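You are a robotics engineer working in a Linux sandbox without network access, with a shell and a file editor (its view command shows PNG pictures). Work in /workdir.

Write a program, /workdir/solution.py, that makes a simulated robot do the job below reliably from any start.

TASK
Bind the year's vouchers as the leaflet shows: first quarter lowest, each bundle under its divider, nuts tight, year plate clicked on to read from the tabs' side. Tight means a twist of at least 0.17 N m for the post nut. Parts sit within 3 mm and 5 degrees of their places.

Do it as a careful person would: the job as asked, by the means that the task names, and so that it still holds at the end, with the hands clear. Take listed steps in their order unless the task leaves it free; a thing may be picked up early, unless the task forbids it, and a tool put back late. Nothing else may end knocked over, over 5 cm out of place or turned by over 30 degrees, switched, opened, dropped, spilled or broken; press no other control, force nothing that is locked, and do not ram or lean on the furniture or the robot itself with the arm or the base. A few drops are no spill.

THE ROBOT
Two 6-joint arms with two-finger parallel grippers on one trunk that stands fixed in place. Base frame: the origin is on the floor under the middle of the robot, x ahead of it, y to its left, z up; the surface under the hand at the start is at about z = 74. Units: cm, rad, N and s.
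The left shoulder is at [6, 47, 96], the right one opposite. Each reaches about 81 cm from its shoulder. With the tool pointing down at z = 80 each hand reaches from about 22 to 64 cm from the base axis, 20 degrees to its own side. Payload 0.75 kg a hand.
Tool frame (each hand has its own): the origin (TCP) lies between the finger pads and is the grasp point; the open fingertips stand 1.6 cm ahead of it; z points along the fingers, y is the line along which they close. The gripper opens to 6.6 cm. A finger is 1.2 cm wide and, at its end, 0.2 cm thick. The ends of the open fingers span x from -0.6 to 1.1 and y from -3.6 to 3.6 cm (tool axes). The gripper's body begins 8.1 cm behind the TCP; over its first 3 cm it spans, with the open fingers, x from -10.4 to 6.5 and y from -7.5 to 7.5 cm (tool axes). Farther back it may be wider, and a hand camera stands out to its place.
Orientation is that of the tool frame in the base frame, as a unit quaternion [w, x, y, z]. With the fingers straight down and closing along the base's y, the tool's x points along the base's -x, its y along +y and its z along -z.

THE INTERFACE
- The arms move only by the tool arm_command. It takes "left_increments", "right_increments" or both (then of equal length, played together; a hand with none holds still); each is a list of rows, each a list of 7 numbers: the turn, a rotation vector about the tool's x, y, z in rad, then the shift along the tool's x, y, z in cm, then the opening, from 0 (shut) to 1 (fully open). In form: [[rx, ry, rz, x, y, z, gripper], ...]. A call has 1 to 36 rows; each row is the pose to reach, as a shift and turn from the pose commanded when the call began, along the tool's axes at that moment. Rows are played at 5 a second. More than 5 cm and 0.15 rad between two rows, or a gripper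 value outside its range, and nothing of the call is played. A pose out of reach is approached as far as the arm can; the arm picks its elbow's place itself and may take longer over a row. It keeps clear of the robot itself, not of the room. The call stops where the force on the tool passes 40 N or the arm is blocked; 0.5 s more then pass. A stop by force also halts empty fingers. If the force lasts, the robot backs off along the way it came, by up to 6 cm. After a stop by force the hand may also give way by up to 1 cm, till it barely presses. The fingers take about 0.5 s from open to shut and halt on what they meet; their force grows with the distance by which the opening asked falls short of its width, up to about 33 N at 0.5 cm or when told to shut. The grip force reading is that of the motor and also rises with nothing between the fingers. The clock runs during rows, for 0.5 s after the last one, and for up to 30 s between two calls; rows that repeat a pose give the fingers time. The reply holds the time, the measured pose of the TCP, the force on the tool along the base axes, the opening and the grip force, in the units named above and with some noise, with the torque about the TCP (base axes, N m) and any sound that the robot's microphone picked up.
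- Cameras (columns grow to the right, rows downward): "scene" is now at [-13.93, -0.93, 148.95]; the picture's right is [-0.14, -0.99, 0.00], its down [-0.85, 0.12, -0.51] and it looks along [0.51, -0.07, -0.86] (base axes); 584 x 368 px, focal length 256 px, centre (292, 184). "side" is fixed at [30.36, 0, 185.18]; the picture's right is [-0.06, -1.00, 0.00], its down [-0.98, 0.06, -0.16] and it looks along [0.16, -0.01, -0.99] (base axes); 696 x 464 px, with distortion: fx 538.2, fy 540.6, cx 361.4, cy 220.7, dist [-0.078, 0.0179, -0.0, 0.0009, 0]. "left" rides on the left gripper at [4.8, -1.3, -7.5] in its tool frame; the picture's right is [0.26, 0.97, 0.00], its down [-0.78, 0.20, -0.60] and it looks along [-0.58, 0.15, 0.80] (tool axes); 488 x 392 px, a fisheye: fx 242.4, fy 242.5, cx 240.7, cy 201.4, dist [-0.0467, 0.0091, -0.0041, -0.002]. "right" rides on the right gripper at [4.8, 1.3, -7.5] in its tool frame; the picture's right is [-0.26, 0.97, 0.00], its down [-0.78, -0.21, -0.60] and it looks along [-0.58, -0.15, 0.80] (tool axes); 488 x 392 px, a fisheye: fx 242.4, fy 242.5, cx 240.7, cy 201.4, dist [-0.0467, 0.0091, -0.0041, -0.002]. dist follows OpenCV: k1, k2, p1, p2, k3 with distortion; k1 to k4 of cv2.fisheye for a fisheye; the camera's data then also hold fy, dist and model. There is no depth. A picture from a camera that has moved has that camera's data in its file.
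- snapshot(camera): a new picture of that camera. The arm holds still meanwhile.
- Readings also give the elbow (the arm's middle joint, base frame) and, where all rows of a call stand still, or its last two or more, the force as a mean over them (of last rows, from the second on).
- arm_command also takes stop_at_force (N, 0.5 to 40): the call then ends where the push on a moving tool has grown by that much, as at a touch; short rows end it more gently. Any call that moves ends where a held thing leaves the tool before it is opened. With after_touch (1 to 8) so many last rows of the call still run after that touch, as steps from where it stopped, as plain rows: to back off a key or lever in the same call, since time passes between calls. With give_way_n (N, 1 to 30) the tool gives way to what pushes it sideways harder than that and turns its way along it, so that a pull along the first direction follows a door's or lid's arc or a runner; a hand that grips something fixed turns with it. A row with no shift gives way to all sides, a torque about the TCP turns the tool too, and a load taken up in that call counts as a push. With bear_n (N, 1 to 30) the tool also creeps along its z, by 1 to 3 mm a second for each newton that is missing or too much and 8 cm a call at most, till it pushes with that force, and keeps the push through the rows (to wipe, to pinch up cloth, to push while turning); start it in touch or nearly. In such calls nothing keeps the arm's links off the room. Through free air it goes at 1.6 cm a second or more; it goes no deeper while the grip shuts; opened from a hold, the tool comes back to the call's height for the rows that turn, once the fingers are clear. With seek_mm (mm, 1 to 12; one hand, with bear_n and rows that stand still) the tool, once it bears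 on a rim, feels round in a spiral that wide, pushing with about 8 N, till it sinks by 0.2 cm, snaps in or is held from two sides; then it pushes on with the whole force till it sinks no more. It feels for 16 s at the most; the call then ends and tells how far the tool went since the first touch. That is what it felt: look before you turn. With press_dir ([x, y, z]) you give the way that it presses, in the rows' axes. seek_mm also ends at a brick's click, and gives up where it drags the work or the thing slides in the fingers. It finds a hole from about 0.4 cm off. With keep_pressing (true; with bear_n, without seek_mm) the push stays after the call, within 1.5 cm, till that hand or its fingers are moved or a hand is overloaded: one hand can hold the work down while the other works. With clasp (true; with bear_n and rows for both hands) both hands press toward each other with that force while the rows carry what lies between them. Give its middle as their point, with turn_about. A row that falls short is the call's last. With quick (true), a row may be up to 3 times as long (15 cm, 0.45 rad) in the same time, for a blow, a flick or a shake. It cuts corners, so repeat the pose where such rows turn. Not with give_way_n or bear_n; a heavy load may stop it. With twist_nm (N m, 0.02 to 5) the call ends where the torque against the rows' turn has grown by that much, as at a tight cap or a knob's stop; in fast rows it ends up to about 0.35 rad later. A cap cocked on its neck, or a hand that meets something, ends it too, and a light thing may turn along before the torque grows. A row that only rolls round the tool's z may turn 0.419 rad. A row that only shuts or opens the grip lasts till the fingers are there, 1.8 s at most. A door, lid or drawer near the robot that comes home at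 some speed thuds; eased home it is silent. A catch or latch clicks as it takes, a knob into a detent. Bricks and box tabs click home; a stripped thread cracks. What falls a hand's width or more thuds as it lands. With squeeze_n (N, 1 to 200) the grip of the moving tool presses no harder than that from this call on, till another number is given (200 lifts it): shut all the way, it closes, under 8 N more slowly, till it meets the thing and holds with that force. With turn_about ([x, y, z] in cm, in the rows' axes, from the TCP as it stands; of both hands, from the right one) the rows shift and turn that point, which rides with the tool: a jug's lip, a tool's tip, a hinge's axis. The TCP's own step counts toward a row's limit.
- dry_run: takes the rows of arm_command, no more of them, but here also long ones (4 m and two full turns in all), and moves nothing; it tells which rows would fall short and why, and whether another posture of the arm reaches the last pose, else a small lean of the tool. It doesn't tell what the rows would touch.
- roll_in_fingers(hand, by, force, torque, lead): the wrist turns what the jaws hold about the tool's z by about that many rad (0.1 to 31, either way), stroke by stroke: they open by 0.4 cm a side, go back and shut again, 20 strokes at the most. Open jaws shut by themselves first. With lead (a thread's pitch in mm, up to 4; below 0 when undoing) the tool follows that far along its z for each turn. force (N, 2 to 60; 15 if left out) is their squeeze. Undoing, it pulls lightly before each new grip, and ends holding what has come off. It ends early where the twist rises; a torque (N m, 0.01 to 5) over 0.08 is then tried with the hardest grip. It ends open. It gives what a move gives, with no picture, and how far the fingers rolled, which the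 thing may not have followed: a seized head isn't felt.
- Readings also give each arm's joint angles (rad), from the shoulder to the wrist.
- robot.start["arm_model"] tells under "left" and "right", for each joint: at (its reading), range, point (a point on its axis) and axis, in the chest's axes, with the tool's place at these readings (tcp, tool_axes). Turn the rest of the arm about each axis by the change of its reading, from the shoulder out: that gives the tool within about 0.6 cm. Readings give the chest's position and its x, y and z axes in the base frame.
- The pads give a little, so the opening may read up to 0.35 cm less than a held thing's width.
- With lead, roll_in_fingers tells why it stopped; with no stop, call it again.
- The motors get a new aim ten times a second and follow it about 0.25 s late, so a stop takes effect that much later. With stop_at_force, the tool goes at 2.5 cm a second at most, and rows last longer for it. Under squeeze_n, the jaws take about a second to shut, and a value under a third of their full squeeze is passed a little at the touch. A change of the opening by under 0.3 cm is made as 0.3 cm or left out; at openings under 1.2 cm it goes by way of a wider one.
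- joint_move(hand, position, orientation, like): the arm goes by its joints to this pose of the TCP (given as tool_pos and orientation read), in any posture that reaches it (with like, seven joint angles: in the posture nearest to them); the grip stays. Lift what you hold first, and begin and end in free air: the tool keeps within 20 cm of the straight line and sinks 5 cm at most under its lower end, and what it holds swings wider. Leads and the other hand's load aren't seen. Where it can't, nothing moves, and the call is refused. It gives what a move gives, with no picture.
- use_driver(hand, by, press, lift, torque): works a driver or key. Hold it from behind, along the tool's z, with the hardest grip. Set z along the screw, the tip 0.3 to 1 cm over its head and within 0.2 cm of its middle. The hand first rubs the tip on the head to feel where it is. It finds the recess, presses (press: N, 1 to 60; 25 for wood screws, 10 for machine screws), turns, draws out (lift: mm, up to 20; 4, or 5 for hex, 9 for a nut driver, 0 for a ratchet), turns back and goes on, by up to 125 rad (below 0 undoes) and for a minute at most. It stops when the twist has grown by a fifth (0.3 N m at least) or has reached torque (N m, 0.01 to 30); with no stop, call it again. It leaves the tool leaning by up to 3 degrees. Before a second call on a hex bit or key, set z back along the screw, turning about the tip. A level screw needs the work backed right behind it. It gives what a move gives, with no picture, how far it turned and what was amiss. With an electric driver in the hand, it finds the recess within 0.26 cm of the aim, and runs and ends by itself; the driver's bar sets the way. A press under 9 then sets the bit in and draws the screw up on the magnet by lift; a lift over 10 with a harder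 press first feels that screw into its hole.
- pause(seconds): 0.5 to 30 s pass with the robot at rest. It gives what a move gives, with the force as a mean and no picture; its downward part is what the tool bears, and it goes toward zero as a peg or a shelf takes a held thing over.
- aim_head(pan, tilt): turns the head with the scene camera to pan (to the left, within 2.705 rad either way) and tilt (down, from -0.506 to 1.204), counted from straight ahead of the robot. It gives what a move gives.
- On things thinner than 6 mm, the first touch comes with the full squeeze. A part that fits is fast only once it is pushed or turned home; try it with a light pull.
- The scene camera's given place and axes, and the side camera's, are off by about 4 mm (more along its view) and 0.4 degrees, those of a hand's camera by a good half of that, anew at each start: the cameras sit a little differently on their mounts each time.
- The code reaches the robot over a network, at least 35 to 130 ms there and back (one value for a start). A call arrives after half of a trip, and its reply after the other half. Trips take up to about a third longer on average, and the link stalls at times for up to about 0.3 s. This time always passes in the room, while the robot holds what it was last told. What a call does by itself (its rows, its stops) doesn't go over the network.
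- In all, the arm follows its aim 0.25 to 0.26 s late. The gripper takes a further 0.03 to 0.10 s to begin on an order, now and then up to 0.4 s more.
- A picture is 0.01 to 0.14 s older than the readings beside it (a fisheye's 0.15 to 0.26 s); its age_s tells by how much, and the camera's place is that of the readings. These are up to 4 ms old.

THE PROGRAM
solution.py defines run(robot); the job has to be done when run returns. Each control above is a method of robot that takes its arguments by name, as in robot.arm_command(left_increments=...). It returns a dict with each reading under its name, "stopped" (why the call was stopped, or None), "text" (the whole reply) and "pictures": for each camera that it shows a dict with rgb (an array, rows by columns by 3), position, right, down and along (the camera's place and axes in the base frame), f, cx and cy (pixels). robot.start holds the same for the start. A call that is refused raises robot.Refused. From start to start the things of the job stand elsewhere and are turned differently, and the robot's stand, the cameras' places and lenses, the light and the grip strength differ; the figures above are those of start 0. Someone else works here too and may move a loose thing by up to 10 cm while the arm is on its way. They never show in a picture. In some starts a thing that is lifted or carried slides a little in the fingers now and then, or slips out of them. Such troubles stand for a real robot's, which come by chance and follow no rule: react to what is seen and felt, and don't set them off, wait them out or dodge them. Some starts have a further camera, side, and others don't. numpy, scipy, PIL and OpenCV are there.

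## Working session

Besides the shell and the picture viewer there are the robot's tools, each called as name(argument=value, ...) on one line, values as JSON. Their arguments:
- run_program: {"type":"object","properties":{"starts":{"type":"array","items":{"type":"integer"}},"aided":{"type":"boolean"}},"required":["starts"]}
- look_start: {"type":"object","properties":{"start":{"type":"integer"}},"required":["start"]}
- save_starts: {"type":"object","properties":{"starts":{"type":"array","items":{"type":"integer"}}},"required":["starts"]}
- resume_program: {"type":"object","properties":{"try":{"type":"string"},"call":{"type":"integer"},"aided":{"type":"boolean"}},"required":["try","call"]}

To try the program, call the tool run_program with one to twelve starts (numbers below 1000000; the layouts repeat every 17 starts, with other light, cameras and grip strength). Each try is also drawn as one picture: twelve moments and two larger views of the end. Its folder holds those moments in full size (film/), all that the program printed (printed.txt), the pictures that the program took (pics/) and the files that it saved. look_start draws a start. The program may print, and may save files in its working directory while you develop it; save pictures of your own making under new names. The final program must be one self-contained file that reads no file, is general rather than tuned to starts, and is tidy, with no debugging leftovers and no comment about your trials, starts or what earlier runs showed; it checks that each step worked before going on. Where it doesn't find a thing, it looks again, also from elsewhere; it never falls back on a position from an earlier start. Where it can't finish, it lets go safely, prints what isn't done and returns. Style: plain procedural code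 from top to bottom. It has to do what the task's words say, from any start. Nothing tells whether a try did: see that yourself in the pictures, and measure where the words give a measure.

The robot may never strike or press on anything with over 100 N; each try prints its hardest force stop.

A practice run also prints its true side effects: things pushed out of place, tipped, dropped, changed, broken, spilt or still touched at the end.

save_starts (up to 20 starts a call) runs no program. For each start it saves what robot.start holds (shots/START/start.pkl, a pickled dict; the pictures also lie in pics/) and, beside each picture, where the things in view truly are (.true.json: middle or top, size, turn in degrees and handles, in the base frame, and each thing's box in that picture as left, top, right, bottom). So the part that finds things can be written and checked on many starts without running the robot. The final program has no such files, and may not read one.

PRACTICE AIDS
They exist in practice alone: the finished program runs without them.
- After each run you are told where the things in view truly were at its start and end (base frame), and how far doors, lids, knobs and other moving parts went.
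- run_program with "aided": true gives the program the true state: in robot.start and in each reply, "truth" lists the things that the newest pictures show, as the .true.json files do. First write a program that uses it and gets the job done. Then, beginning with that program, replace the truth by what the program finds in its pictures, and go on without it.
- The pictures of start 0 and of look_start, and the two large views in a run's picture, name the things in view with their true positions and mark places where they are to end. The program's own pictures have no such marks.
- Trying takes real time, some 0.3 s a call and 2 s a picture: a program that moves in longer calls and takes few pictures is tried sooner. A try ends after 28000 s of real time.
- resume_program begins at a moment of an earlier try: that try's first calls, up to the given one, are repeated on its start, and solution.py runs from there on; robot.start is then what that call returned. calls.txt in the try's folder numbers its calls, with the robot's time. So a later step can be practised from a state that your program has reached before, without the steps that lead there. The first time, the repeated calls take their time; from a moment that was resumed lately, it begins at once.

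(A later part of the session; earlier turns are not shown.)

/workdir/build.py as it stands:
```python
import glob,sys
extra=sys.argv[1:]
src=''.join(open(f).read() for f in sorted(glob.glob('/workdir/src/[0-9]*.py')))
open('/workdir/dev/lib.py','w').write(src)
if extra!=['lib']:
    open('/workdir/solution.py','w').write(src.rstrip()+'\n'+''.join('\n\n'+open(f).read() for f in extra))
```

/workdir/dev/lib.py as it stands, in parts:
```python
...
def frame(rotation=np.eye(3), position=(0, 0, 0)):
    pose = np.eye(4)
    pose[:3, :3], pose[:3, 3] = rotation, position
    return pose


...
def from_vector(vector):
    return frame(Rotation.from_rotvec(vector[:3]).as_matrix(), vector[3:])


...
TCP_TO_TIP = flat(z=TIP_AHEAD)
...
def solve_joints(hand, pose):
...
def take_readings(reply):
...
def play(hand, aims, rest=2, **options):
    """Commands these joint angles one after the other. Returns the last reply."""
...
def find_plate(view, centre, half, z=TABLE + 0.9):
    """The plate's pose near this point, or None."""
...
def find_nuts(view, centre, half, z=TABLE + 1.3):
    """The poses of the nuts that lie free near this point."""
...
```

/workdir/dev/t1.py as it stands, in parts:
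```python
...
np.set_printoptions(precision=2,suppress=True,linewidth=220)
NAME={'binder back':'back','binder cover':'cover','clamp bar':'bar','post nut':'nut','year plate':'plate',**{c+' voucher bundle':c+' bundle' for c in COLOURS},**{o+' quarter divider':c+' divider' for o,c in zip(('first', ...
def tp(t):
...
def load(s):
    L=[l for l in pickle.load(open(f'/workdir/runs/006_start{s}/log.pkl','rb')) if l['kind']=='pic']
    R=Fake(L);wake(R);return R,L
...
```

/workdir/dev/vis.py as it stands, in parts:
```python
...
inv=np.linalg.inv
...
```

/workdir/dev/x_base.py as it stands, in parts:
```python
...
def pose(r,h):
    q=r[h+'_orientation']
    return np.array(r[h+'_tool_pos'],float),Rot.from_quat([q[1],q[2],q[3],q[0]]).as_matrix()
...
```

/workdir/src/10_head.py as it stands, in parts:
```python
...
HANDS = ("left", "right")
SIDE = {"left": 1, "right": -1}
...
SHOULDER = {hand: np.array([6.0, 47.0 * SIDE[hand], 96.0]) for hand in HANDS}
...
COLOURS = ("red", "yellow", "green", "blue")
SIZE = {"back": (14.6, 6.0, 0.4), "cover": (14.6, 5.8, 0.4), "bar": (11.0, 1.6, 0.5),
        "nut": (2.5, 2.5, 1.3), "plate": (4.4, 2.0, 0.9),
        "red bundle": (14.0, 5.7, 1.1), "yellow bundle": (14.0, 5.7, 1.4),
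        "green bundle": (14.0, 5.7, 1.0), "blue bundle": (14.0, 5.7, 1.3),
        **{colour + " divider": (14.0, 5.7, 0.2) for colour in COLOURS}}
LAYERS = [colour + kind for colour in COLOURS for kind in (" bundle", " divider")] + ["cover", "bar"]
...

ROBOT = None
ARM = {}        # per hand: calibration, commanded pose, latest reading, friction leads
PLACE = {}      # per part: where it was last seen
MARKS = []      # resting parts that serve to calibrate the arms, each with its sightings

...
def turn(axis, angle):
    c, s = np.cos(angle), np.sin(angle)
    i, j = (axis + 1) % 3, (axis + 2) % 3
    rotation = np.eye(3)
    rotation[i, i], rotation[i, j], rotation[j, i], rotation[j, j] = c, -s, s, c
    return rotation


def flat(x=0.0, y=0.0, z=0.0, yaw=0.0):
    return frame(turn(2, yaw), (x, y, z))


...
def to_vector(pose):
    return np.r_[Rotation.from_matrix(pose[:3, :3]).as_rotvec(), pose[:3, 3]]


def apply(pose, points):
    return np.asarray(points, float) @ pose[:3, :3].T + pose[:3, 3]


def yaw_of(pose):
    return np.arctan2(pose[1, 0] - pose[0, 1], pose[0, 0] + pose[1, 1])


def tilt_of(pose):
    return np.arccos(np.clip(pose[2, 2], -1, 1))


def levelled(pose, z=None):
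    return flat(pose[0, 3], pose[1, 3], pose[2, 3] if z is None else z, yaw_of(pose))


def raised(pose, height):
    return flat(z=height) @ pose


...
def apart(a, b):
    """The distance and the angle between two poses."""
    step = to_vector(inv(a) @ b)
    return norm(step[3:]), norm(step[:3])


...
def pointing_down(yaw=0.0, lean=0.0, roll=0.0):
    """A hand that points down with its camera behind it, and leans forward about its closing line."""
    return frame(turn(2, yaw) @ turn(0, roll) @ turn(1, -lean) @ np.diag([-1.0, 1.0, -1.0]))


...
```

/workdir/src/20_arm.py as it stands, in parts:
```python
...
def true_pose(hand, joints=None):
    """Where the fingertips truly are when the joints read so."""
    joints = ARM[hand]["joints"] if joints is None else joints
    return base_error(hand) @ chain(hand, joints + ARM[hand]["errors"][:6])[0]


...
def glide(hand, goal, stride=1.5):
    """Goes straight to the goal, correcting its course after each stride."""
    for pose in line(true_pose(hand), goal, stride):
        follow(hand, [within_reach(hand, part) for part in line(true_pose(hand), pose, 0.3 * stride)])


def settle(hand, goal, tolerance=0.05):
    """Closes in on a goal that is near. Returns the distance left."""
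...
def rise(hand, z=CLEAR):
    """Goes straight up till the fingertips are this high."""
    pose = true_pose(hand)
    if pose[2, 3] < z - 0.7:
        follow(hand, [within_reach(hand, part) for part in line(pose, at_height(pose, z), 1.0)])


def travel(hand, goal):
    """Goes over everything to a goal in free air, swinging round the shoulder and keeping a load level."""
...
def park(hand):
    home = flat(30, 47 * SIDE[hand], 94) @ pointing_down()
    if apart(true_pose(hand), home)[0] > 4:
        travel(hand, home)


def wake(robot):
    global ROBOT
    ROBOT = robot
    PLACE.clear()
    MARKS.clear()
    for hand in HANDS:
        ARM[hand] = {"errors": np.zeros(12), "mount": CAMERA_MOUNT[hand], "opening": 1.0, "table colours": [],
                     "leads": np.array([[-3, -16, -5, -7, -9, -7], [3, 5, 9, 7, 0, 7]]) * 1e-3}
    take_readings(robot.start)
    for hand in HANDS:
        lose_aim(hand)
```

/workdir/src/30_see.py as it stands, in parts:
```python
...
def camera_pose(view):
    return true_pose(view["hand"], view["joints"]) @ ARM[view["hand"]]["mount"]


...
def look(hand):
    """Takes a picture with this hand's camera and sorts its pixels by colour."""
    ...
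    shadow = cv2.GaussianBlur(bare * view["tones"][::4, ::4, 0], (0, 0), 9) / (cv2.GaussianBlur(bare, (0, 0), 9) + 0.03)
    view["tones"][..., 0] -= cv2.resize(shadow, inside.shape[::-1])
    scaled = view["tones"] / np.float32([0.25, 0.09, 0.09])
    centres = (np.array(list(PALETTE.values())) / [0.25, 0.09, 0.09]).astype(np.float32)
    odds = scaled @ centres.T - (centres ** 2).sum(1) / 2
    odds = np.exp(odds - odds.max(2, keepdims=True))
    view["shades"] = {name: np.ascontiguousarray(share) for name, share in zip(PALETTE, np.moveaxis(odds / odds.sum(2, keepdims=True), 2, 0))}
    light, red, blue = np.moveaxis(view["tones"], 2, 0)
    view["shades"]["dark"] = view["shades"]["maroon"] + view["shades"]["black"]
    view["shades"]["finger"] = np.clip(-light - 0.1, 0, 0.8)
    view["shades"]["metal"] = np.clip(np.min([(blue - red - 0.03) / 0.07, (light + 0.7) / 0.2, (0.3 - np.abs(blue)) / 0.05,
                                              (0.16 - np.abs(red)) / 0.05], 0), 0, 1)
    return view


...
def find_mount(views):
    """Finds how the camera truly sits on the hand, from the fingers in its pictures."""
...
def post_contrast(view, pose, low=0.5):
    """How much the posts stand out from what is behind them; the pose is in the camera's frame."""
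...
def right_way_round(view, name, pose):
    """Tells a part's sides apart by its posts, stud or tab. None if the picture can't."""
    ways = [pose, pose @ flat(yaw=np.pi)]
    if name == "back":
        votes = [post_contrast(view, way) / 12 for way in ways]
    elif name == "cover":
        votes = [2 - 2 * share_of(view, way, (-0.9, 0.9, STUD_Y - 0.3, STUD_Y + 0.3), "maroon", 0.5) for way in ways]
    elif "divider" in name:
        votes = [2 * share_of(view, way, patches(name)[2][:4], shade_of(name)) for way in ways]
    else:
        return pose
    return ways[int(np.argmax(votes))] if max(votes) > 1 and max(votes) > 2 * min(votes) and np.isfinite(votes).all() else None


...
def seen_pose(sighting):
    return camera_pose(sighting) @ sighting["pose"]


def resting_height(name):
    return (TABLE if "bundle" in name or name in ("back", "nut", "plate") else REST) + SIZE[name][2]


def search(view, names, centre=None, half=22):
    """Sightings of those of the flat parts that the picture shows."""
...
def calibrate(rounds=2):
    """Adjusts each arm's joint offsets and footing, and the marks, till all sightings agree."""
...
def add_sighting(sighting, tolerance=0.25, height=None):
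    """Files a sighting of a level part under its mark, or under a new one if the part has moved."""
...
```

View /workdir/pics/a.png

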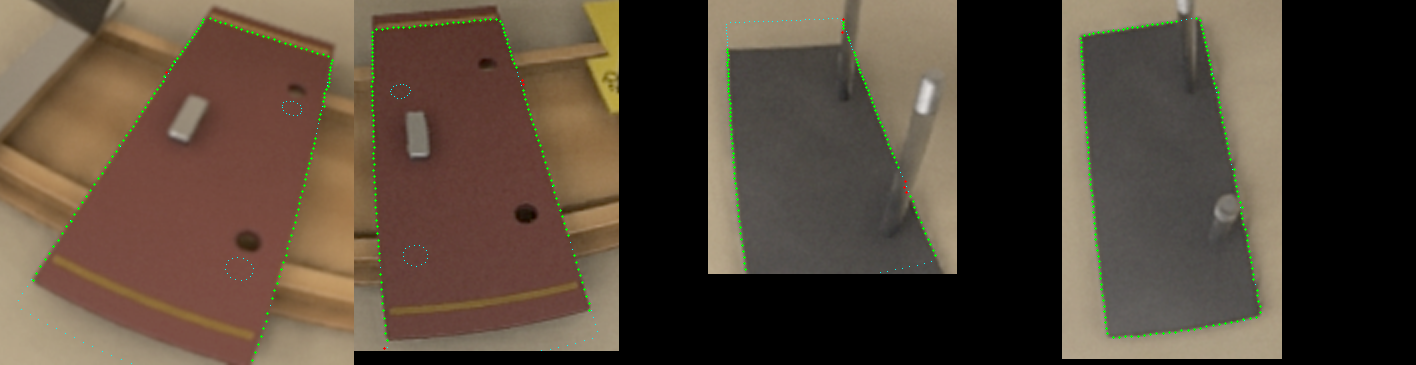

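```bash
cd /workdir; python3 - <<'E'
s=open('src/30_see.py').read()
s=s.replace("""view["shades"]["dark"] = view["shades"]["maroon"] + view["shades"]["black"]""","""view["shades"]["dark"] = cv2.morphologyEx(view["shades"]["maroon"] + view["shades"]["black"], cv2.MORPH_CLOSE, np.ones((9, 9)))""")
s=s.replace("votes = [post_contrast(view, way) / 12 for way in ways]","""votes = [post_contrast(view, way) / 6 for way in ways]
        if "back" in PLACE:
            votes = [2 * np.cos(yaw_of(inv(PLACE["back"]) @ camera_pose(view) @ way)) for way in ways]""")
open('src/30_see.py','w').write(s)
s=open('src/10_head.py').read()
s=s.replace('''"nut": (2.5, 2.5, 1.3), "plate"''','''"first nut": (2.5, 2.5, 1.3), "second nut": (2.5, 2.5, 1.3), "plate"''')
s=s.replace('''TAB_X =''','''NUTS = ("first nut", "second nut")
TAB_X =''')
s=s.replace('''ROBOT = None''','''# Where each hand looks from at first: distance and bearing from the shoulder, height, twist and lean.
LOOKOUTS = ((30, 0.0, 93, 0.0, 0.0), (50, -0.15, 92, 0.3, 0.15), (55, 0.3, 90, -0.2, 0.25), (34, 0.45, 92, 0.4, 0.0),
            (53, 0.68, 92, 0.2, 0.1), (53, 1.1, 91, -0.7, 0.0), (37, 1.0, 93, -0.2, -0.1))

ROBOT = None''')
s=s.replace('''MARKS = []''','''STACK = []      # the parts that are on the binder
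MARKS = []''')
open('src/10_head.py','w').write(s)
s=open('src/30_see.py').read()
s=s.replace('''name in ("back", "nut", "plate") else''','''name in ("back", "plate", *NUTS) else''')
open('src/30_see.py','w').write(s)
s=open('src/20_arm.py').read()
s=s.replace('''    PLACE.clear()
    MARKS.clear()
''','''    for record in (PLACE, STACK, MARKS):
        record.clear()
''')
open('src/20_arm.py','w').write(s)
s=open('dev/t1.py').read()
s=s.replace("'post nut':'nut'","'post nut':'first nut'")
open('dev/t1.py','w').write(s)
E
cat > src/40_survey.py <<'E'

# ---------------------------------------------------------------- keeping track of the parts

def corners_of(name, margin=0.0):
    length, width, thick = SIZE[name]
    low = -3.95 if "divider" in name else -width / 2
    return np.array([(x, y, z) for x in (-length / 2 - margin, length / 2 + margin) for y in (low - margin, width / 2 + margin)
                     for z in (0, -thick)])


def covers(name, point, margin):
    corners, local = corners_of(name, margin), apply(inv(PLACE[name]), point)
    return (corners.min(0)[:2] < local[:2]).all() and (local[:2] < corners.max(0)[:2]).all()


def loose_nuts(view, centre, half):
    """The nuts that the picture shows, without the holes and letters of other parts."""
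    others = [name for name in PLACE if name not in NUTS and name not in STACK]
    return [pose for pose in find_nuts(view, centre, half) if not any(covers(name, pose[:3, 3], 0.2) for name in others)]


def middle_of(view):
    camera = camera_pose(view)
    return camera[:2, 3] + 12 * camera[:2, 2]


def lookout(hand, radius, bearing, z, twist, lean):
    bearing, twist = -SIDE[hand] * bearing, -SIDE[hand] * twist
    place = SHOULDER[hand] + radius * turn(2, bearing)[:, 0]
    return flat(place[0], place[1], z) @ pointing_down(bearing + twist, lean)


def survey():
    """Looks over the table with each hand in turn, calibrates the arms and notes where the parts are."""
    nuts = []
    for hand in HANDS:
        views = []
        for spot in LOOKOUTS:
            use(hand)
            travel(hand, lookout(hand, *spot))
            views.append(look(hand))
        find_mount(views)
        for view in views:
            for name, sighting in search(view, ["back"] + LAYERS[:-1]).items():
                add_sighting(sighting, 6, resting_height(name))
            calibrate(4)
        calibrate(6)
        for mark in sorted(MARKS, key=lambda mark: len(mark["sightings"])):
            PLACE[mark["name"]] = mark["pose"]
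        for view in views:
            if "bar" not in PLACE and (sighting := search(view, ["bar"]).get("bar")):
                PLACE["bar"] = levelled(seen_pose(sighting))
            if "plate" not in PLACE and (pose := find_plate(view, middle_of(view), 18)) is not None:
                PLACE["plate"] = pose
        nuts += [pose for view in views for pose in loose_nuts(view, middle_of(view), 18)]
    for name in NUTS:
        nuts = [pose for pose in nuts if not any(covers(other, pose[:3, 3], 0.5) for other in PLACE)]
        if nuts:
            PLACE[name] = max(nuts, key=lambda pose: sum(apart(pose, other)[0] < 1.5 for other in nuts))


def use(hand):
    """Gets the other hand out of the way."""
    park(HANDS[1 - HANDS.index(hand)])
E
cat > dev/logger.py <<'E'
import pickle as _pk, time as _tm, traceback as _tb, copy as _cp
_NAME={'binder back':'back','binder cover':'cover','clamp bar':'bar','post nut':'nut','year plate':'plate',**{c+' voucher bundle':c+' bundle' for c in COLOURS},**{o+' quarter divider':c+' divider' for o,c in zip(('first','second','third','fourth'),COLOURS)}}
_LOG=[];_NOTE=open('notes.txt','w');_T0=_tm.time();_N=[0];TRUTH={}
np.set_printoptions(precision=2,suppress=True,linewidth=200)
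def note(*a):
    print('[%d]'%_N[0],*[round(float(x),3) if isinstance(x,(float,np.floating)) else x for x in a],file=_NOTE,flush=True)
def short(T): return np.r_[T[:3,3],np.degrees([yaw_of(T),tilt_of(T)])]
class Proxy:
    def __init__(s,r): s.r=r;s.start=r.start;s.Refused=r.Refused
    def __getattr__(s,n):
        f=getattr(s.r,n)
        def g(**k):
            try: rep=f(**k)
            except s.r.Refused as e:
                note('REFUSED',n,str(e)[:300]);raise
            _N[0]+=1
            e={'n':_N[0],'call':n,'args':k,'reply':{a:b for a,b in rep.items() if a!='pictures'},'where':[f.name for f in _tb.extract_stack()[:-1]][-6:]}
            if n=='snapshot':
                p=dict(rep['pictures'][k['camera']]);p['rgb']=cv2.imencode('.png',p['rgb'])[1];e['pic']=p
                e['state']=_pk.dumps((ARM,PLACE,STACK))
                for t in rep.get('truth',[]): TRUTH[_NAME.get(t['name'],t['name'])]=t
            if rep.get('stopped'): note('STOPPED',n,rep['stopped'])
            _LOG.append(e);return rep
        return g
def checkpoint(label):
    _pk.dump((_N[0],ARM,PLACE,STACK,MARKS),open('ck_%s.pkl'%label.replace(' ','_'),'wb'));note('CHECKPOINT',label,'t=%d'%(_tm.time()-_T0))
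def restore(path):
    n,a,p,s,m=_pk.load(open(path,'rb'));_N[0]=n;ARM.update(a);PLACE.update(p);STACK[:]=s;MARKS[:]=m
def logged(body,robot):
    try: body(Proxy(robot))
    except Exception: note(_tb.format_exc());print(_tb.format_exc()[-400:])
    note('END t=%d cpu=%d'%(_tm.time()-_T0,_tm.process_time()))
    _pk.dump(_LOG,open('log.pkl','wb'))
E
cat > dev/exp1.py <<'E'
def body(robot):
    wake(robot)
    survey()
    for n,p in PLACE.items(): note(n,short(p),TRUTH.get(n,{}).get('centre'),TRUTH.get(n,{}).get('yaw'))
    for h in HANDS: note(h,np.degrees(ARM[h]['errors'][:6]),ARM[h]['errors'][6:])
    checkpoint('survey')
    hand='right'
    rng=np.random.default_rng(0)
    base=flat(28,0,86)@pointing_down(np.pi/2)
    travel(hand,base);note('travel',to_vector(inv(base)@true_pose(hand))*[57,57,57,10,10,10])
    for i in range(6):
        g=base@flat(*rng.uniform(-1.5,1.5,3))
        n0=_N[0];glide(hand,g);note('glide',_N[0]-n0,to_vector(inv(g)@true_pose(hand))*[57,57,57,10,10,10])
        n0=_N[0];settle(hand,g,.03);note('settle',_N[0]-n0,to_vector(inv(g)@true_pose(hand))*[57,57,57,10,10,10],ARM[hand]['leads'].ravel()*1e3)
    for i in range(10):
        g=raised(g,-.7);glide(hand,g);note('down',to_vector(inv(g)@true_pose(hand))*[57,57,57,10,10,10],ARM[hand]['force'])
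    rise(hand)
def run(robot): logged(body,robot)
E
python3 build.py dev/logger.py dev/exp1.py; cd dev; python3 t3.py
```

```text
72 bar True 0.89 seen 1.00 found 0.52 [0.48 3.13] [0.93 0.34] False
90 bar True 0.93 seen 1.00 found 0.59 [0.53 0.  ] [0.96 0.38] False
```

run_program(starts=[2,9,12], aided=true)

```text
start 2: the program ran to its end; ended at 183 s after 107 calls; force stops 0; side effects: none; picture: runs/007_start2/film.png
truly, at the start (base frame, cm): binder back middle [43.3, 7.8, 78.1], turned 46.0 degrees; red voucher bundle middle [40.1, -32.7, 74.5], turned -159.0 degrees; first quarter divider middle [42.5, 36.2, 75.3], turned 178.0 degrees; yellow voucher bundle middle [44.1, -8.9, 74.7], turned -24.0 degrees; second quarter divider middle [65.0, 24.5, 75.3], turned 179.0 degrees; green voucher bundle middle [60.8, -3.3, 74.5], turned 17.0 degrees; third quarter divider middle [42.2, 26.0, 75.3], turned 178.0 degrees; blue voucher bundle middle [63.4, 8.1, 74.6], turned 169.0 degrees; fourth quarter divider middle [42.8, 46.4, 75.3], turned 178.0 degrees; binder cover middle [65.2, 33.9, 75.6], turned 179.0 degrees; clamp bar middle [65.3, 41.1, 75.4], turned 179.0 degrees; post nut middle [68.3, -21.7, 74.6], turned -167.0 degrees; post nut middle [45.3, -20.8, 74.6], turned 55.0 degrees; year plate middle [60.8, -35.7, 74.4], turned -126.0 degrees; long card rest middle [42.5, 35.6, 74.6], turned -92.0 degrees; short card rest middle [65.1, 30.9, 74.6], turned -91.0 degrees
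truly, at the end (base frame, cm): binder back middle [43.3, 7.8, 78.1], turned 46.0 degrees; red voucher bundle middle [40.1, -32.7, 74.5], turned -159.0 degrees; first quarter divider middle [42.5, 36.2, 75.3], turned 178.0 degrees; yellow voucher bundle middle [44.1, -8.9, 74.7], turned -24.0 degrees; second quarter divider middle [65.0, 24.5, 75.3], turned 179.0 degrees; green voucher bundle middle [60.8, -3.3, 74.5], turned 17.0 degrees; third quarter divider middle [42.2, 26.0, 75.3], turned 178.0 degrees; blue voucher bundle middle [63.4, 8.1, 74.6], turned 169.0 degrees; fourth quarter divider middle [42.8, 46.4, 75.3], turned 178.0 degrees; binder cover middle [65.2, 33.9, 75.6], turned 179.0 degrees; clamp bar middle [65.3, 41.1, 75.4], turned 179.0 degrees; post nut middle [68.3, -21.7, 74.6], turned -167.0 degrees; post nut middle [45.3, -20.8, 74.6], turned 55.0 degrees; year plate middle [60.8, -35.7, 74.4], turned -126.0 degrees; long card rest middle [42.5, 35.6, 74.6], turned -92.0 degrees; short card rest middle [65.1, 30.9, 74.6], turned -91.0 degrees

start 9: the program ran to its end; ended at 183 s after 107 calls; force stops 0; side effects: none; picture: runs/007_start9/film.png
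truly, at the start (base frame, cm): binder back middle [42.2, -10.1, 78.1], turned 169.0 degrees; red voucher bundle middle [45.6, -44.3, 74.5], turned -3.0 degrees; first quarter divider middle [45.5, 14.0, 75.3], turned 168.0 degrees; yellow voucher bundle middle [59.9, -18.0, 74.7], turned 1.0 degrees; second quarter divider middle [64.6, 7.4, 75.3], turned -179.0 degrees; green voucher bundle middle [62.4, -45.6, 74.5], turned -165.0 degrees; third quarter divider middle [43.4, 4.0, 75.3], turned 168.0 degrees; blue voucher bundle middle [42.5, -32.2, 74.6], turned -1.0 degrees; fourth quarter divider middle [47.7, 24.0, 75.3], turned 168.0 degrees; binder cover middle [64.4, 16.8, 75.6], turned -179.0 degrees; clamp bar middle [64.3, 24.0, 75.4], turned -179.0 degrees; post nut middle [77.1, -45.7, 74.6], turned 158.0 degrees; post nut middle [57.0, -26.0, 74.6], turned -161.0 degrees; year plate middle [66.6, -55.8, 74.4], turned -160.0 degrees; long card rest middle [45.4, 13.5, 74.6], turned -102.0 degrees; short card rest middle [64.5, 13.8, 74.6], turned -89.0 degrees
truly, at the end (base frame, cm): binder back middle [42.2, -10.1, 78.1], turned 169.0 degrees; red voucher bundle middle [45.6, -44.3, 74.5], turned -3.0 degrees; first quarter divider middle [45.5, 14.0, 75.3], turned 168.0 degrees; yellow voucher bundle middle [59.9, -18.0, 74.7], turned 1.0 degrees; second quarter divider middle [64.6, 7.4, 75.3], turned -179.0 degrees; green voucher bundle middle [62.4, -45.6, 74.5], turned -165.0 degrees; third quarter divider middle [43.4, 4.0, 75.3], turned 168.0 degrees; blue voucher bundle middle [42.5, -32.2, 74.6], turned -1.0 degrees; fourth quarter divider middle [47.7, 24.0, 75.3], turned 168.0 degrees; binder cover middle [64.4, 16.8, 75.6], turned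 -179.0 degrees; clamp bar middle [64.3, 24.0, 75.4], turned -179.0 degrees; post nut middle [77.1, -45.7, 74.6], turned 158.0 degrees; post nut middle [57.0, -26.0, 74.6], turned -161.0 degrees; year plate middle [66.6, -55.8, 74.4], turned -160.0 degrees; long card rest middle [45.4, 13.5, 74.6], turned -102.0 degrees; short card rest middle [64.5, 13.8, 74.6], turned -89.0 degrees

start 12: the program ran to its end; ended at 182 s after 107 calls; force stops 0; side effects: none; picture: runs/007_start12/film.png
truly, at the start (base frame, cm): binder back middle [44.1, 18.7, 78.1], turned 8.0 degrees; red voucher bundle middle [32.1, -12.9, 74.5], turned 86.0 degrees; first quarter divider middle [42.8, 41.6, 75.3], turned 174.0 degrees; yellow voucher bundle middle [46.6, 1.2, 74.7], turned 15.0 degrees; second quarter divider middle [64.1, 37.0, 75.3], turned -179.0 degrees; green voucher bundle middle [65.3, 7.6, 74.5], turned -131.0 degrees; third quarter divider middle [41.7, 31.5, 75.3], turned 174.0 degrees; blue voucher bundle middle [44.7, -12.2, 74.6], turned 9.0 degrees; fourth quarter divider middle [44.0, 51.8, 75.3], turned 174.0 degrees; binder cover middle [63.9, 46.4, 75.6], turned -179.0 degrees; clamp bar middle [63.8, 53.6, 75.4], turned -179.0 degrees; post nut middle [67.5, -27.8, 74.6], turned 51.0 degrees; post nut middle [51.1, -27.0, 74.6], turned -47.0 degrees; year plate middle [64.0, -11.5, 74.4], turned -138.0 degrees; long card rest middle [42.8, 41.1, 74.6], turned -96.0 degrees; short card rest middle [64.0, 43.4, 74.6], turned -89.0 degrees
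truly, at the end (base frame, cm): binder back middle [44.1, 18.7, 78.1], turned 8.0 degrees; red voucher bundle middle [32.1, -12.9, 74.5], turned 86.0 degrees; first quarter divider middle [42.8, 41.6, 75.3], turned 174.0 degrees; yellow voucher bundle middle [46.6, 1.2, 74.7], turned 15.0 degrees; second quarter divider middle [64.1, 37.0, 75.3], turned -179.0 degrees; green voucher bundle middle [65.3, 7.6, 74.5], turned -131.0 degrees; third quarter divider middle [41.7, 31.5, 75.3], turned 174.0 degrees; blue voucher bundle middle [44.7, -12.2, 74.6], turned 9.0 degrees; fourth quarter divider middle [44.0, 51.8, 75.3], turned 174.0 degrees; binder cover middle [63.9, 46.4, 75.6], turned -179.0 degrees; clamp bar middle [63.8, 53.6, 75.4], turned -179.0 degrees; post nut middle [67.5, -27.8, 74.6], turned 51.0 degrees; post nut middle [51.1, -27.0, 74.6], turned -47.0 degrees; year plate middle [64.0, -11.5, 74.4], turned -138.0 degrees; long card rest middle [42.8, 41.1, 74.6], turned -96.0 degrees; short card rest middle [64.0, 43.4, 74.6], turned -89.0 degrees
```

```bash
cd /workdir; cat runs/007_start2/notes.txt; for s in 9 12; do head -17 runs/007_start$s/notes.txt; tail -1 runs/007_start$s/notes.txt; done; head -8 runs/007_start2/calls.txt
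```

```text
[32] green bundle [60.37 -3.18 74.98 16.92  0.  ] [60.8, -3.3, 74.5] 17.0
[32] blue bundle [ 62.9    8.23  75.28 169.53   0.  ] [63.4, 8.1, 74.6] 169.0
[32] green divider [ 41.52  25.51  75.39 178.51   0.  ] [42.2, 26.0, 75.3] 178.0
[32] blue divider [ 42.07  45.98  75.4  178.39   0.  ] [42.8, 46.4, 75.3] 178.0
[32] cover [ 64.51  34.17  75.62 179.19   0.  ] [65.2, 33.9, 75.6] 179.0
[32] back [42.78  7.81 74.41 46.13  0.  ] [43.3, 7.8, 78.1] 46.0
[32] yellow bundle [ 43.59  -8.99  75.45 -24.1    0.  ] [44.1, -8.9, 74.7] -24.0
[32] red divider [ 41.81  35.74  75.36 178.53   0.  ] [42.5, 36.2, 75.3] 178.0
[32] yellow divider [ 64.43  24.14  75.41 179.17   0.  ] [65.0, 24.5, 75.3] 179.0
[32] red bundle [  39.77  -32.76   75.09 -159.04    0.  ] [40.1, -32.7, 74.5] -159.0
[32] plate [  60.48  -35.59   74.9  -125.99    0.  ] [60.8, -35.7, 74.4] -126.0
[32] first nut [ 44.89 -20.93  75.3    0.     0.  ] None None
[32] second nut [ 68.09 -21.64  75.3    0.     0.  ] None None
[32] left [ 1.17 -0.21  0.21 -2.45  2.31  1.19] [ 0.   -0.    0.    0.12  0.07 -0.01]
[32] right [ 0.48 -1.24 -0.26 -0.43  0.97 -0.28] [-0.01  0.01  0.   -0.12 -0.07 -0.41]
[32] CHECKPOINT survey t=75
[33] travel [-0.38 -0.09 -0.23 -0.47  0.69  1.16]
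[35] glide 2 [ 0.03  0.33  0.12 -0.82 -0.54  2.64]
[43] settle 8 [-0.13  0.49  0.03  1.32  0.28  3.06] [ -2.26 -32.81 -15.36  -1.34  -0.76  -0.23   3.53  -7.14  -6.21   2.2    5.12   1.77]
[46] glide 3 [-0.31  0.46 -0.06  1.69 -0.74  0.39]
[54] settle 8 [ 0.17 -0.18 -0.06 -0.49 -0.16  0.2 ] [ -1.72 -32.05 -24.11  -3.64   2.31  -2.36   2.51  -4.98 -11.23   3.07  12.41   5.74]
[56] glide 2 [ 0.02 -0.01 -0.07  0.19  0.54 -1.11]
[64] settle 8 [ 0.18  0.15  0.26  0.71 -1.01 -0.01] [ -0.15 -31.5  -19.69  -3.49   2.08  -3.77   5.68  -3.87 -10.73   3.62   5.65   3.24]
[66] glide 2 [-0.14  0.31 -0.06  0.95 -0.5  -0.49]
[74] settle 8 [ 0.02 -0.01  0.58  0.33 -0.94  0.82] [ -0.53 -33.99 -11.29  -1.06  -1.35   0.69   4.9   -7.95  -6.76   4.24   0.65   8.49]
[77] glide 3 [ 0.35 -0.47 -0.07 -0.67 -0.89 -1.77]
[85] settle 8 [-0.37  0.42  0.09  1.76  0.6   1.51] [ -0.31 -36.35 -15.5   -3.6   -2.27   1.01   5.8   -4.13 -12.76   0.12  -0.27   9.65]
[88] glide 3 [ 0.1   0.06  0.11  0.66 -0.3   0.19]
[96] settle 8 [-0.15  0.3  -0.05  0.74  0.27  0.18] [ -0.93 -32.96 -20.08  -1.85   1.24   1.09   5.55  -4.38 -10.61   3.58   3.24   7.87]
[97] down [ 0.01 -0.02 -0.06 -0.64 -0.26 -1.52] [ 0.4 -0.1  1.7]
[98] down [ 0.01 -0.02 -0.07 -0.56 -0.35 -0.41] [0.  0.4 2.5]
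[99] down [ 0.01 -0.02 -0.08  0.02  0.16  0.71] [0.9 1.  1.8]
[100] down [ 0.01  0.14 -0.08  0.35  0.26  1.31] [ 0.9 -1.3  0.5]
[101] down [ 0.17 -0.19  0.55 -0.14 -0.57 -0.07] [-0.3  0.5  2.6]
[102] down [ 0.    0.13 -0.02  0.17 -0.02 -0.77] [-0.7 -1.1  2.4]
[103] down [-0.   -0.03 -0.1   0.51  0.09 -0.45] [0.1 0.8 1.8]
[104] down [ 0.08 -0.11  0.21 -0.34 -0.62  0.85] [ 0.9 -1.4  1.3]
[105] down [-0.01 -0.03  0.05 -0.79  0.92 -0.65] [-0.6  1.2  2.5]
[106] down [-0.17  0.13 -0.28 -0.15  0.77 -0.14] [0.2 0.9 1.2]
[107] END t=141 cpu=15
[32] back [ 42.28 -10.18  74.4  169.     0.  ] [42.2, -10.1, 78.1] 169.0
[32] yellow divider [  64.68    6.85   75.39 -179.28    0.  ] [64.6, 7.4, 75.3] -179.0
[32] cover [  64.54   16.93   75.62 -179.33    0.  ] [64.4, 16.8, 75.6] -179.0
[32] red divider [ 45.48  13.55  75.4  167.52   0.  ] [45.5, 14.0, 75.3] 168.0
[32] blue divider [ 47.71  23.55  75.39 167.49   0.  ] [47.7, 24.0, 75.3] 168.0
[32] green divider [ 43.27   3.51  75.38 167.51   0.  ] [43.4, 4.0, 75.3] 168.0
[32] bar [ 64.33  23.64  75.68 179.92   0.  ] [64.3, 24.0, 75.4] -179.0
[32] green bundle [  62.55  -45.58   75.02 -165.51    0.  ] [62.4, -45.6, 74.5] -165.0
[32] red bundle [ 45.7  -44.45  75.09  -3.08   0.  ] [45.6, -44.3, 74.5] -3.0
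[32] blue bundle [ 42.53 -32.37  75.26  -0.58   0.  ] [42.5, -32.2, 74.6] -1.0
[32] yellow bundle [ 60.03 -18.05  75.45   1.08   0.  ] [59.9, -18.0, 74.7] 1.0
[32] plate [  66.81  -55.99   74.9  -159.81    0.  ] [66.6, -55.8, 74.4] -160.0
[32] first nut [ 57.11 -26.05  75.3    0.     0.  ] None None
[32] second nut [ 77.19 -45.84  75.3    0.     0.  ] None None
[32] left [ 0.22 -0.21 -0.09 -0.85 -0.11 -0.62] [0.   0.   0.   0.03 0.19 0.05]
[32] right [ 0.2  -0.61  0.54  0.03 -1.34  3.31] [-0.    0.01  0.   -0.03 -0.19  0.25]
[32] CHECKPOINT survey t=74
[107] END t=140 cpu=15
[32] cover [  63.54   46.78   75.58 -178.65    0.  ] [63.9, 46.4, 75.6] -179.0
[32] blue divider [ 43.53  51.26  75.42 173.53   0.  ] [44.0, 51.8, 75.3] 174.0
[32] yellow divider [  63.74   36.49   75.48 -178.5     0.  ] [64.1, 37.0, 75.3] -179.0
[32] back [43.71 18.66 74.4   8.44  0.  ] [44.1, 18.7, 78.1] 8.0
[32] red divider [ 42.37  41.1   75.37 173.72   0.  ] [42.8, 41.6, 75.3] 174.0
[32] blue bundle [ 44.29 -12.34  75.31   9.46   0.  ] [44.7, -12.2, 74.6] 9.0
[32] green divider [ 41.24  30.91  75.39 173.72   0.  ] [41.7, 31.5, 75.3] 174.0
[32] yellow bundle [46.22  1.05 75.37 15.45  0.  ] [46.6, 1.2, 74.7] 15.0
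[32] red bundle [ 31.71 -13.06  75.08  86.37   0.  ] [32.1, -12.9, 74.5] 86.0
[32] plate [  63.79  -11.69   74.89 -138.13    0.  ] [64.0, -11.5, 74.4] -138.0
[32] first nut [ 67.25 -27.99  75.3   -0.     0.  ] None None
[32] second nut [ 50.78 -27.1   75.3    0.     0.  ] None None
[32] left [ 0.48 -0.33 -0.74 -0.83  2.33  1.73] [ 0.    0.01  0.    0.06 -0.11 -0.08]
[32] right [ 0.37 -0.28  0.1  -1.22  0.97  0.19] [-0.01 -0.    0.   -0.06  0.11  0.03]
[32] CHECKPOINT survey t=76
[33] travel [-0.36  0.24 -0.06 -0.13  1.81  3.67]
[35] glide 2 [-0.29  0.82 -0.01  1.1   0.92  5.06]
[107] END t=144 cpu=16
1 0.8 s joint_move
2 7.6 s arm_command
3 8.4 s joint_move
4 13.8 s arm_command
5 13.8 s snapshot
6 17.1 s arm_command
7 17.2 s snapshot
8 21.7 s arm_command
```

```bash
cd /workdir/dev; cat > m1.py <<'E'
from t1 import *
import sys
L=pickle.load(open(sys.argv[1]+'/log.pkl','rb'))
wake(type('R',(),{'start':L[0]['reply']}))
h='right';aim=None;prev=None;pa=None
np.set_printoptions(precision=1,formatter={'float':lambda x:'%6.1f'%x})
for e in L:
    take_readings(e['reply'])
    if e['call']=='joint_move' and e['args']['hand']==h:
        w,x,y,z=e['args']['orientation'];aim=frame(Rotation.from_quat([x,y,z,w]).as_matrix(),e['args']['position'])
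    if e['call']=='arm_command' and h+'_increments' in e['args']:
        aim=aim@from_vector(np.array(e['args'][h+'_increments'][-1][:6]))
        qa=solve_joints(h,aim@TCP_TO_TIP);q=ARM[h]['joints']
        if e['n']>int(sys.argv[2]) and e['n']<int(sys.argv[3]): print(e['n'],'daim',(qa-pa)*1e3,'dq',(q-prev)*1e3,'e',(qa-q)*1e3)
        prev=q;pa=qa
print(L[40]['reply']['text'])
E
python3 m1.py ../runs/007_start2 33 66
```

```text
Traceback (most recent call last):
  File "/workdir/dev/m1.py", line 8, in <module>
    take_readings(e['reply'])
    ~~~~~~~~~~~~~^^^^^^^^^^^^
  File "/workdir/dev/lib.py", line 217, in take_readings
    w, x, y, z = reply[hand + "_orientation"]
                 ~~~~~^^^^^^^^^^^^^^^^^^^^^^^
KeyError: 'left_orientation'
```

```bash
cd /workdir/dev; sed -i "s/^for e in L:/for e in L:\n    if e['call']=='snapshot': continue/" m1.py; python3 m1.py ../runs/007_start2 33 66
```

```text
34 daim [ -10.2  -19.4   -9.2   -3.7   17.0  -11.2] dq [  -3.4   -0.0   -7.6   -1.2   16.5  -11.5] e [  -2.3  -26.0  -15.9   -2.5    2.9    0.3]
35 daim [ -10.7  -20.4   -9.2   -5.6   18.1    9.7] dq [  -9.7   -9.0  -18.6   -8.6   22.1    6.8] e [  -3.3  -37.4   -6.5    0.5   -1.1    3.2]
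36 daim [  -1.0  -10.4   24.9    9.5   -6.0   -6.7] dq [  -2.4   -9.4   14.8    7.9   -1.7   -4.4] e [  -1.9  -38.3    3.6    2.2   -5.4    0.9]
37 daim [   6.6   -1.0  -15.5   -6.8   -2.3    0.6] dq [   0.9    0.6  -10.7   -3.4    0.7    1.8] e [   3.8  -39.9   -1.1   -1.2   -8.4   -0.2]
38 daim [   0.5   -1.6   10.1   -1.4   -4.0   -1.1] dq [   1.2   -7.0   12.2   -2.0  -10.9   -4.0] e [   3.2  -34.5   -3.2   -0.7   -1.5    2.6]
39 daim [  -5.7   36.2   -8.8    0.6    9.9    3.5] dq [  -0.2    6.6    1.3   -0.5    9.2    4.1] e [  -2.3   -4.8  -13.4    0.4   -0.7    2.0]
40 daim [  -0.4  -30.8   -9.2    1.1   -3.3   -1.3] dq [  -4.2   -0.6  -13.5    4.5    2.0   -5.3] e [   1.6  -35.1   -9.1   -3.0   -6.0    6.0]
41 daim [   5.5   -0.6   11.2   -1.6   -3.3    0.0] dq [   3.5   -2.9    8.3   -3.3   -8.5    4.3] e [   3.6  -32.8   -6.2   -1.3   -0.8    1.8]
42 daim [   0.4   30.3   -5.9   -0.1    7.3   -0.2] dq [  -0.3    0.5    1.8   -1.3    0.2    0.0] e [   4.3   -3.0  -13.9   -0.2    6.3    1.6]
43 daim [   0.0    2.8   -4.8    1.2    6.1   -0.2] dq [   0.7    6.9   -3.4   -0.5    7.2    0.9] e [   3.5   -7.1  -15.4    1.6    5.1    0.5]
44 daim [  14.5   19.4   -8.2    0.5  -19.9   15.5] dq [  15.0   18.5  -14.8    1.0  -19.0   16.2] e [   3.0   -6.3   -8.7    1.0    4.2   -0.1]
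45 daim [  13.8   21.1   -3.3   -0.2   -8.2   12.2] dq [  15.1   21.1    0.4   -0.1   -4.4   12.2] e [   1.7   -6.3  -12.4    0.9    0.4   -0.2]
46 daim [  12.8   21.0  -16.3    0.2  -16.0   13.8] dq [   9.6   24.7  -20.6    2.0   -4.8    9.0] e [   5.0  -10.0   -8.1   -0.8  -10.9    4.6]
47 daim [   3.3  -26.5    7.3   -2.3  -12.3    4.8] dq [   4.0   -3.7   10.0    1.0  -26.0    3.7] e [   4.2  -32.7  -10.8   -4.1    2.8    5.7]
48 daim [  -7.2    0.1   -6.7   -2.8   18.1    1.1] dq [   0.4   -1.8    1.3   -3.2   14.7    2.8] e [  -3.4  -30.8  -18.7   -3.6    6.2    4.1]
49 daim [  -1.1   22.8   -6.9    0.5    0.0   -1.6] dq [  -2.9   -0.1   -0.9   -3.5   -2.0   -0.5] e [  -1.6   -8.0  -24.8    0.3    8.3    3.0]
50 daim [   7.6    3.0   -6.1    5.8   -0.0   -1.1] dq [   3.5    1.0  -10.8    1.6    2.8    3.1] e [   2.5   -5.9  -20.1    4.6    5.5   -1.2]
51 daim [  -5.8    1.0   15.0    2.4   -0.7   -5.2] dq [  -1.6    1.4    6.2    3.8    1.8   -4.1] e [  -1.7   -6.2  -11.2    3.1    3.0   -2.3]
52 daim [  -0.1   -0.3   -0.5   -1.5   -2.7   -0.0] dq [   0.1    0.5   -0.9   -0.4    4.9    1.7] e [  -2.0   -7.1  -10.8    2.0   -4.6   -4.0]
53 daim [  -0.2  -26.5    0.5   -1.1   -7.4   -1.7] dq [   0.2   -1.5    3.1   -0.7  -14.3    0.3] e [  -2.4  -32.0  -13.5    1.6    2.3   -6.0]
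54 daim [  -0.4   26.5   -9.3   -0.4   10.1    1.7] dq [   0.3   -0.6    0.3   -1.9    1.0   -2.0] e [  -3.1   -5.0  -23.1    3.2   11.4   -2.4]
55 daim [  -7.9  -61.6   55.2    0.9  -15.8   -8.9] dq [  -7.2  -28.3   34.2    1.6   -2.1   -7.7] e [  -3.8  -38.3   -2.1    2.5   -2.3   -3.6]
56 daim [ -11.6  -39.7   49.8    0.2   -9.7  -10.5] dq [ -10.7  -42.7   51.1    0.0   -8.5  -10.7] e [  -4.7  -35.4   -3.5    2.7   -3.5   -3.4]
57 daim [  -0.9   33.3  -22.0    0.2   -1.2    0.2] dq [  -1.2    0.2   -2.3   -0.4  -10.5   -1.1] e [  -4.3   -2.2  -23.1    3.3    5.7   -2.1]
58 daim [   0.3    3.7   20.6    0.6   15.9    1.3] dq [  -2.5    3.8   10.3    4.3   14.2   -1.0] e [  -1.5   -2.3  -12.8   -0.4    7.4    0.2]
59 daim [   6.9  -34.1  -19.7   -7.0   -7.0    7.8] dq [   2.2   -2.5  -17.9   -7.3    1.7    4.4] e [   3.1  -33.9  -14.5   -0.0   -1.3    3.6]
60 daim [   0.6   33.1   10.6    6.7   -6.7   -9.1] dq [   0.5    3.5    3.9    8.6   -8.3   -7.8] e [   3.3   -4.3   -7.8   -1.9    0.3    2.3]
61 daim [   0.2  -31.6    4.7   -7.0    8.7    7.7] dq [   0.7   -1.3    2.7   -5.5   13.3    2.4] e [   2.7  -34.6   -5.8   -3.5   -4.3    7.7]
62 daim [  -7.6   -0.7    2.0    0.5  -13.7    3.3] dq [  -4.8   -3.8    6.9    0.1  -20.2    0.9] e [  -0.1  -31.5  -10.7   -3.1    2.1   10.1]
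63 daim [   7.6   30.3   -8.7    0.4   10.4    3.5] dq [   3.5    2.7   -0.7   -3.7    5.7   10.3] e [   4.0   -3.9  -18.8    1.0    6.8    3.2]
64 daim [   0.7    0.4   -5.2    1.6    2.7   -9.9] dq [  -0.0    0.5   -4.3    0.0    3.9   -2.9] e [   4.7   -3.9  -19.7    2.6    5.6   -3.8]
65 daim [  -6.1  -54.7   28.9    3.1    6.6   -4.2] dq [   0.3  -24.2   15.4    2.5    3.6   -4.7] e [  -1.7  -34.4   -6.2    3.2    8.6   -3.2]
time: 96.1
left_tool_pos: [30.62, 47.95, 95.28]
left_orientation: [0.021, 0.001, 1.0, 0.023]
left_force: [0.4, 0.6, -0.4]
left_mean force: [0.68, -0.56, -0.28]
left_torque: [-0.02, -0.01, 0.02]
left_finger_gap: 6.6
left_grasp_force: 0.1
left_joint angles: [-0.002, -0.33, 0.0, 2.279, -0.049, 1.15, 0.014]
left_elbow: [1.9, 46.99, 126.3]
right_tool_pos: [29.2, -0.33, 88.77]
right_orientation: [0.003, -0.702, 0.713, 0.002]
right_force: [3.8, 7.4, -0.3]
right_mean force: [3.58, 6.16, -0.61]
right_torque: [-0.04, 0.09, -0.01]
right_finger_gap: 6.6
right_grasp_force: 0.1
right_joint angles: [1.108, 0.653, 0.0, 1.171, 0.0, 1.312, -0.447]
right_elbow: [16.21, -26.49, 116.21]
right joints allow a turn about the tool's z of: [3.491, -2.618]
chest position: [-0.01, -0.0, 95.99]
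chest axes: [[1.0, 0.0, 0.0], [0.0, 1.0, 0.0], [0.0, 0.0, 1.0]]
head pan, tilt: [0.101, 0.794]
```

```bash
cd /workdir; cat > dev/exp2.py <<'E'
def body(robot):
    wake(robot)
    restore('/workdir/runs/007_start2/ck_survey.pkl')
    hand='right';arm=ARM[hand]
    base=flat(28,0,86)@pointing_down(np.pi/2)
    travel(hand,base)
    def st(tag,d,rest=2):
        q=arm['joints'].copy();r=play(hand,[arm['aim']+np.array(d)*1e-3],rest)
        note(tag,'dq',(arm['joints']-q)*1e3,'e',(arm['aim']-arm['joints'])*1e3,'jr',np.array(r[hand+'_joint angles'])[[0,1,3,4,5,6]]*1e3-arm['joints']*1e3)
    np.set_printoptions(precision=1,formatter={'float':lambda x:'%5.1f'%x})
    for i in range(6): st('zero',[0]*6)
    for i in range(4):
        q=arm['joints'].copy();take_readings(robot.pause(seconds=1.0));note('pause',(arm['joints']-q)*1e3)
    for i in range(3): st('zero long',[0]*6,10)
    for i in range(10): st('pitch+2',[0,0,0,0,2,0])
    for i in range(12): st('elbow-3',[0,0,-3,0,0,0])
    for i in range(12): st('elbow+3',[0,0,3,0,0,0])
    print(r if 0 else '',robot.start['right_orientation'],robot.start['right_tool_pos'],robot.start['right_joint angles'])
def run(robot): logged(body,robot)
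E
python3 build.py dev/logger.py dev/exp2.py
```

```text
(no output)
```

resume_program(try="007_start2", call=32)

```text
start 2: the program ran to its end; ended at 144 s after 48 calls; force stops 0; side effects: none; picture: runs/008_start2/film.png
truly, at the start (base frame, cm): binder back middle [43.3, 7.8, 78.1], turned 46.0 degrees; red voucher bundle middle [40.1, -32.7, 74.5], turned -159.0 degrees; first quarter divider middle [42.5, 36.2, 75.3], turned 178.0 degrees; yellow voucher bundle middle [44.1, -8.9, 74.7], turned -24.0 degrees; second quarter divider middle [65.0, 24.5, 75.3], turned 179.0 degrees; green voucher bundle middle [60.8, -3.3, 74.5], turned 17.0 degrees; third quarter divider middle [42.2, 26.0, 75.3], turned 178.0 degrees; blue voucher bundle middle [63.4, 8.1, 74.6], turned 169.0 degrees; fourth quarter divider middle [42.8, 46.4, 75.3], turned 178.0 degrees; binder cover middle [65.2, 33.9, 75.6], turned 179.0 degrees; clamp bar middle [65.3, 41.1, 75.4], turned 179.0 degrees; post nut middle [68.3, -21.7, 74.6], turned -167.0 degrees; post nut middle [45.3, -20.8, 74.6], turned 55.0 degrees; year plate middle [60.8, -35.7, 74.4], turned -126.0 degrees; long card rest middle [42.5, 35.6, 74.6], turned -92.0 degrees; short card rest middle [65.1, 30.9, 74.6], turned -91.0 degrees
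truly, at the end (base frame, cm): binder back middle [43.3, 7.8, 78.1], turned 46.0 degrees; red voucher bundle middle [40.1, -32.7, 74.5], turned -159.0 degrees; first quarter divider middle [42.5, 36.2, 75.3], turned 178.0 degrees; yellow voucher bundle middle [44.1, -8.9, 74.7], turned -24.0 degrees; second quarter divider middle [65.0, 24.5, 75.3], turned 179.0 degrees; green voucher bundle middle [60.8, -3.3, 74.5], turned 17.0 degrees; third quarter divider middle [42.2, 26.0, 75.3], turned 178.0 degrees; blue voucher bundle middle [63.4, 8.1, 74.6], turned 169.0 degrees; fourth quarter divider middle [42.8, 46.4, 75.3], turned 178.0 degrees; binder cover middle [65.2, 33.9, 75.6], turned 179.0 degrees; clamp bar middle [65.3, 41.1, 75.4], turned 179.0 degrees; post nut middle [68.3, -21.7, 74.6], turned -167.0 degrees; post nut middle [45.3, -20.8, 74.6], turned 55.0 degrees; year plate middle [60.8, -35.7, 74.4], turned -126.0 degrees; long card rest middle [42.5, 35.6, 74.6], turned -92.0 degrees; short card rest middle [65.1, 30.9, 74.6], turned -91.0 degrees
 [-0.055, -0.391, 0.918, -0.025] [25.82, -16.06, 94.09] [0.99, 0.175, 0.0, 1.758, 0.019, 1.33, 0.18]
```

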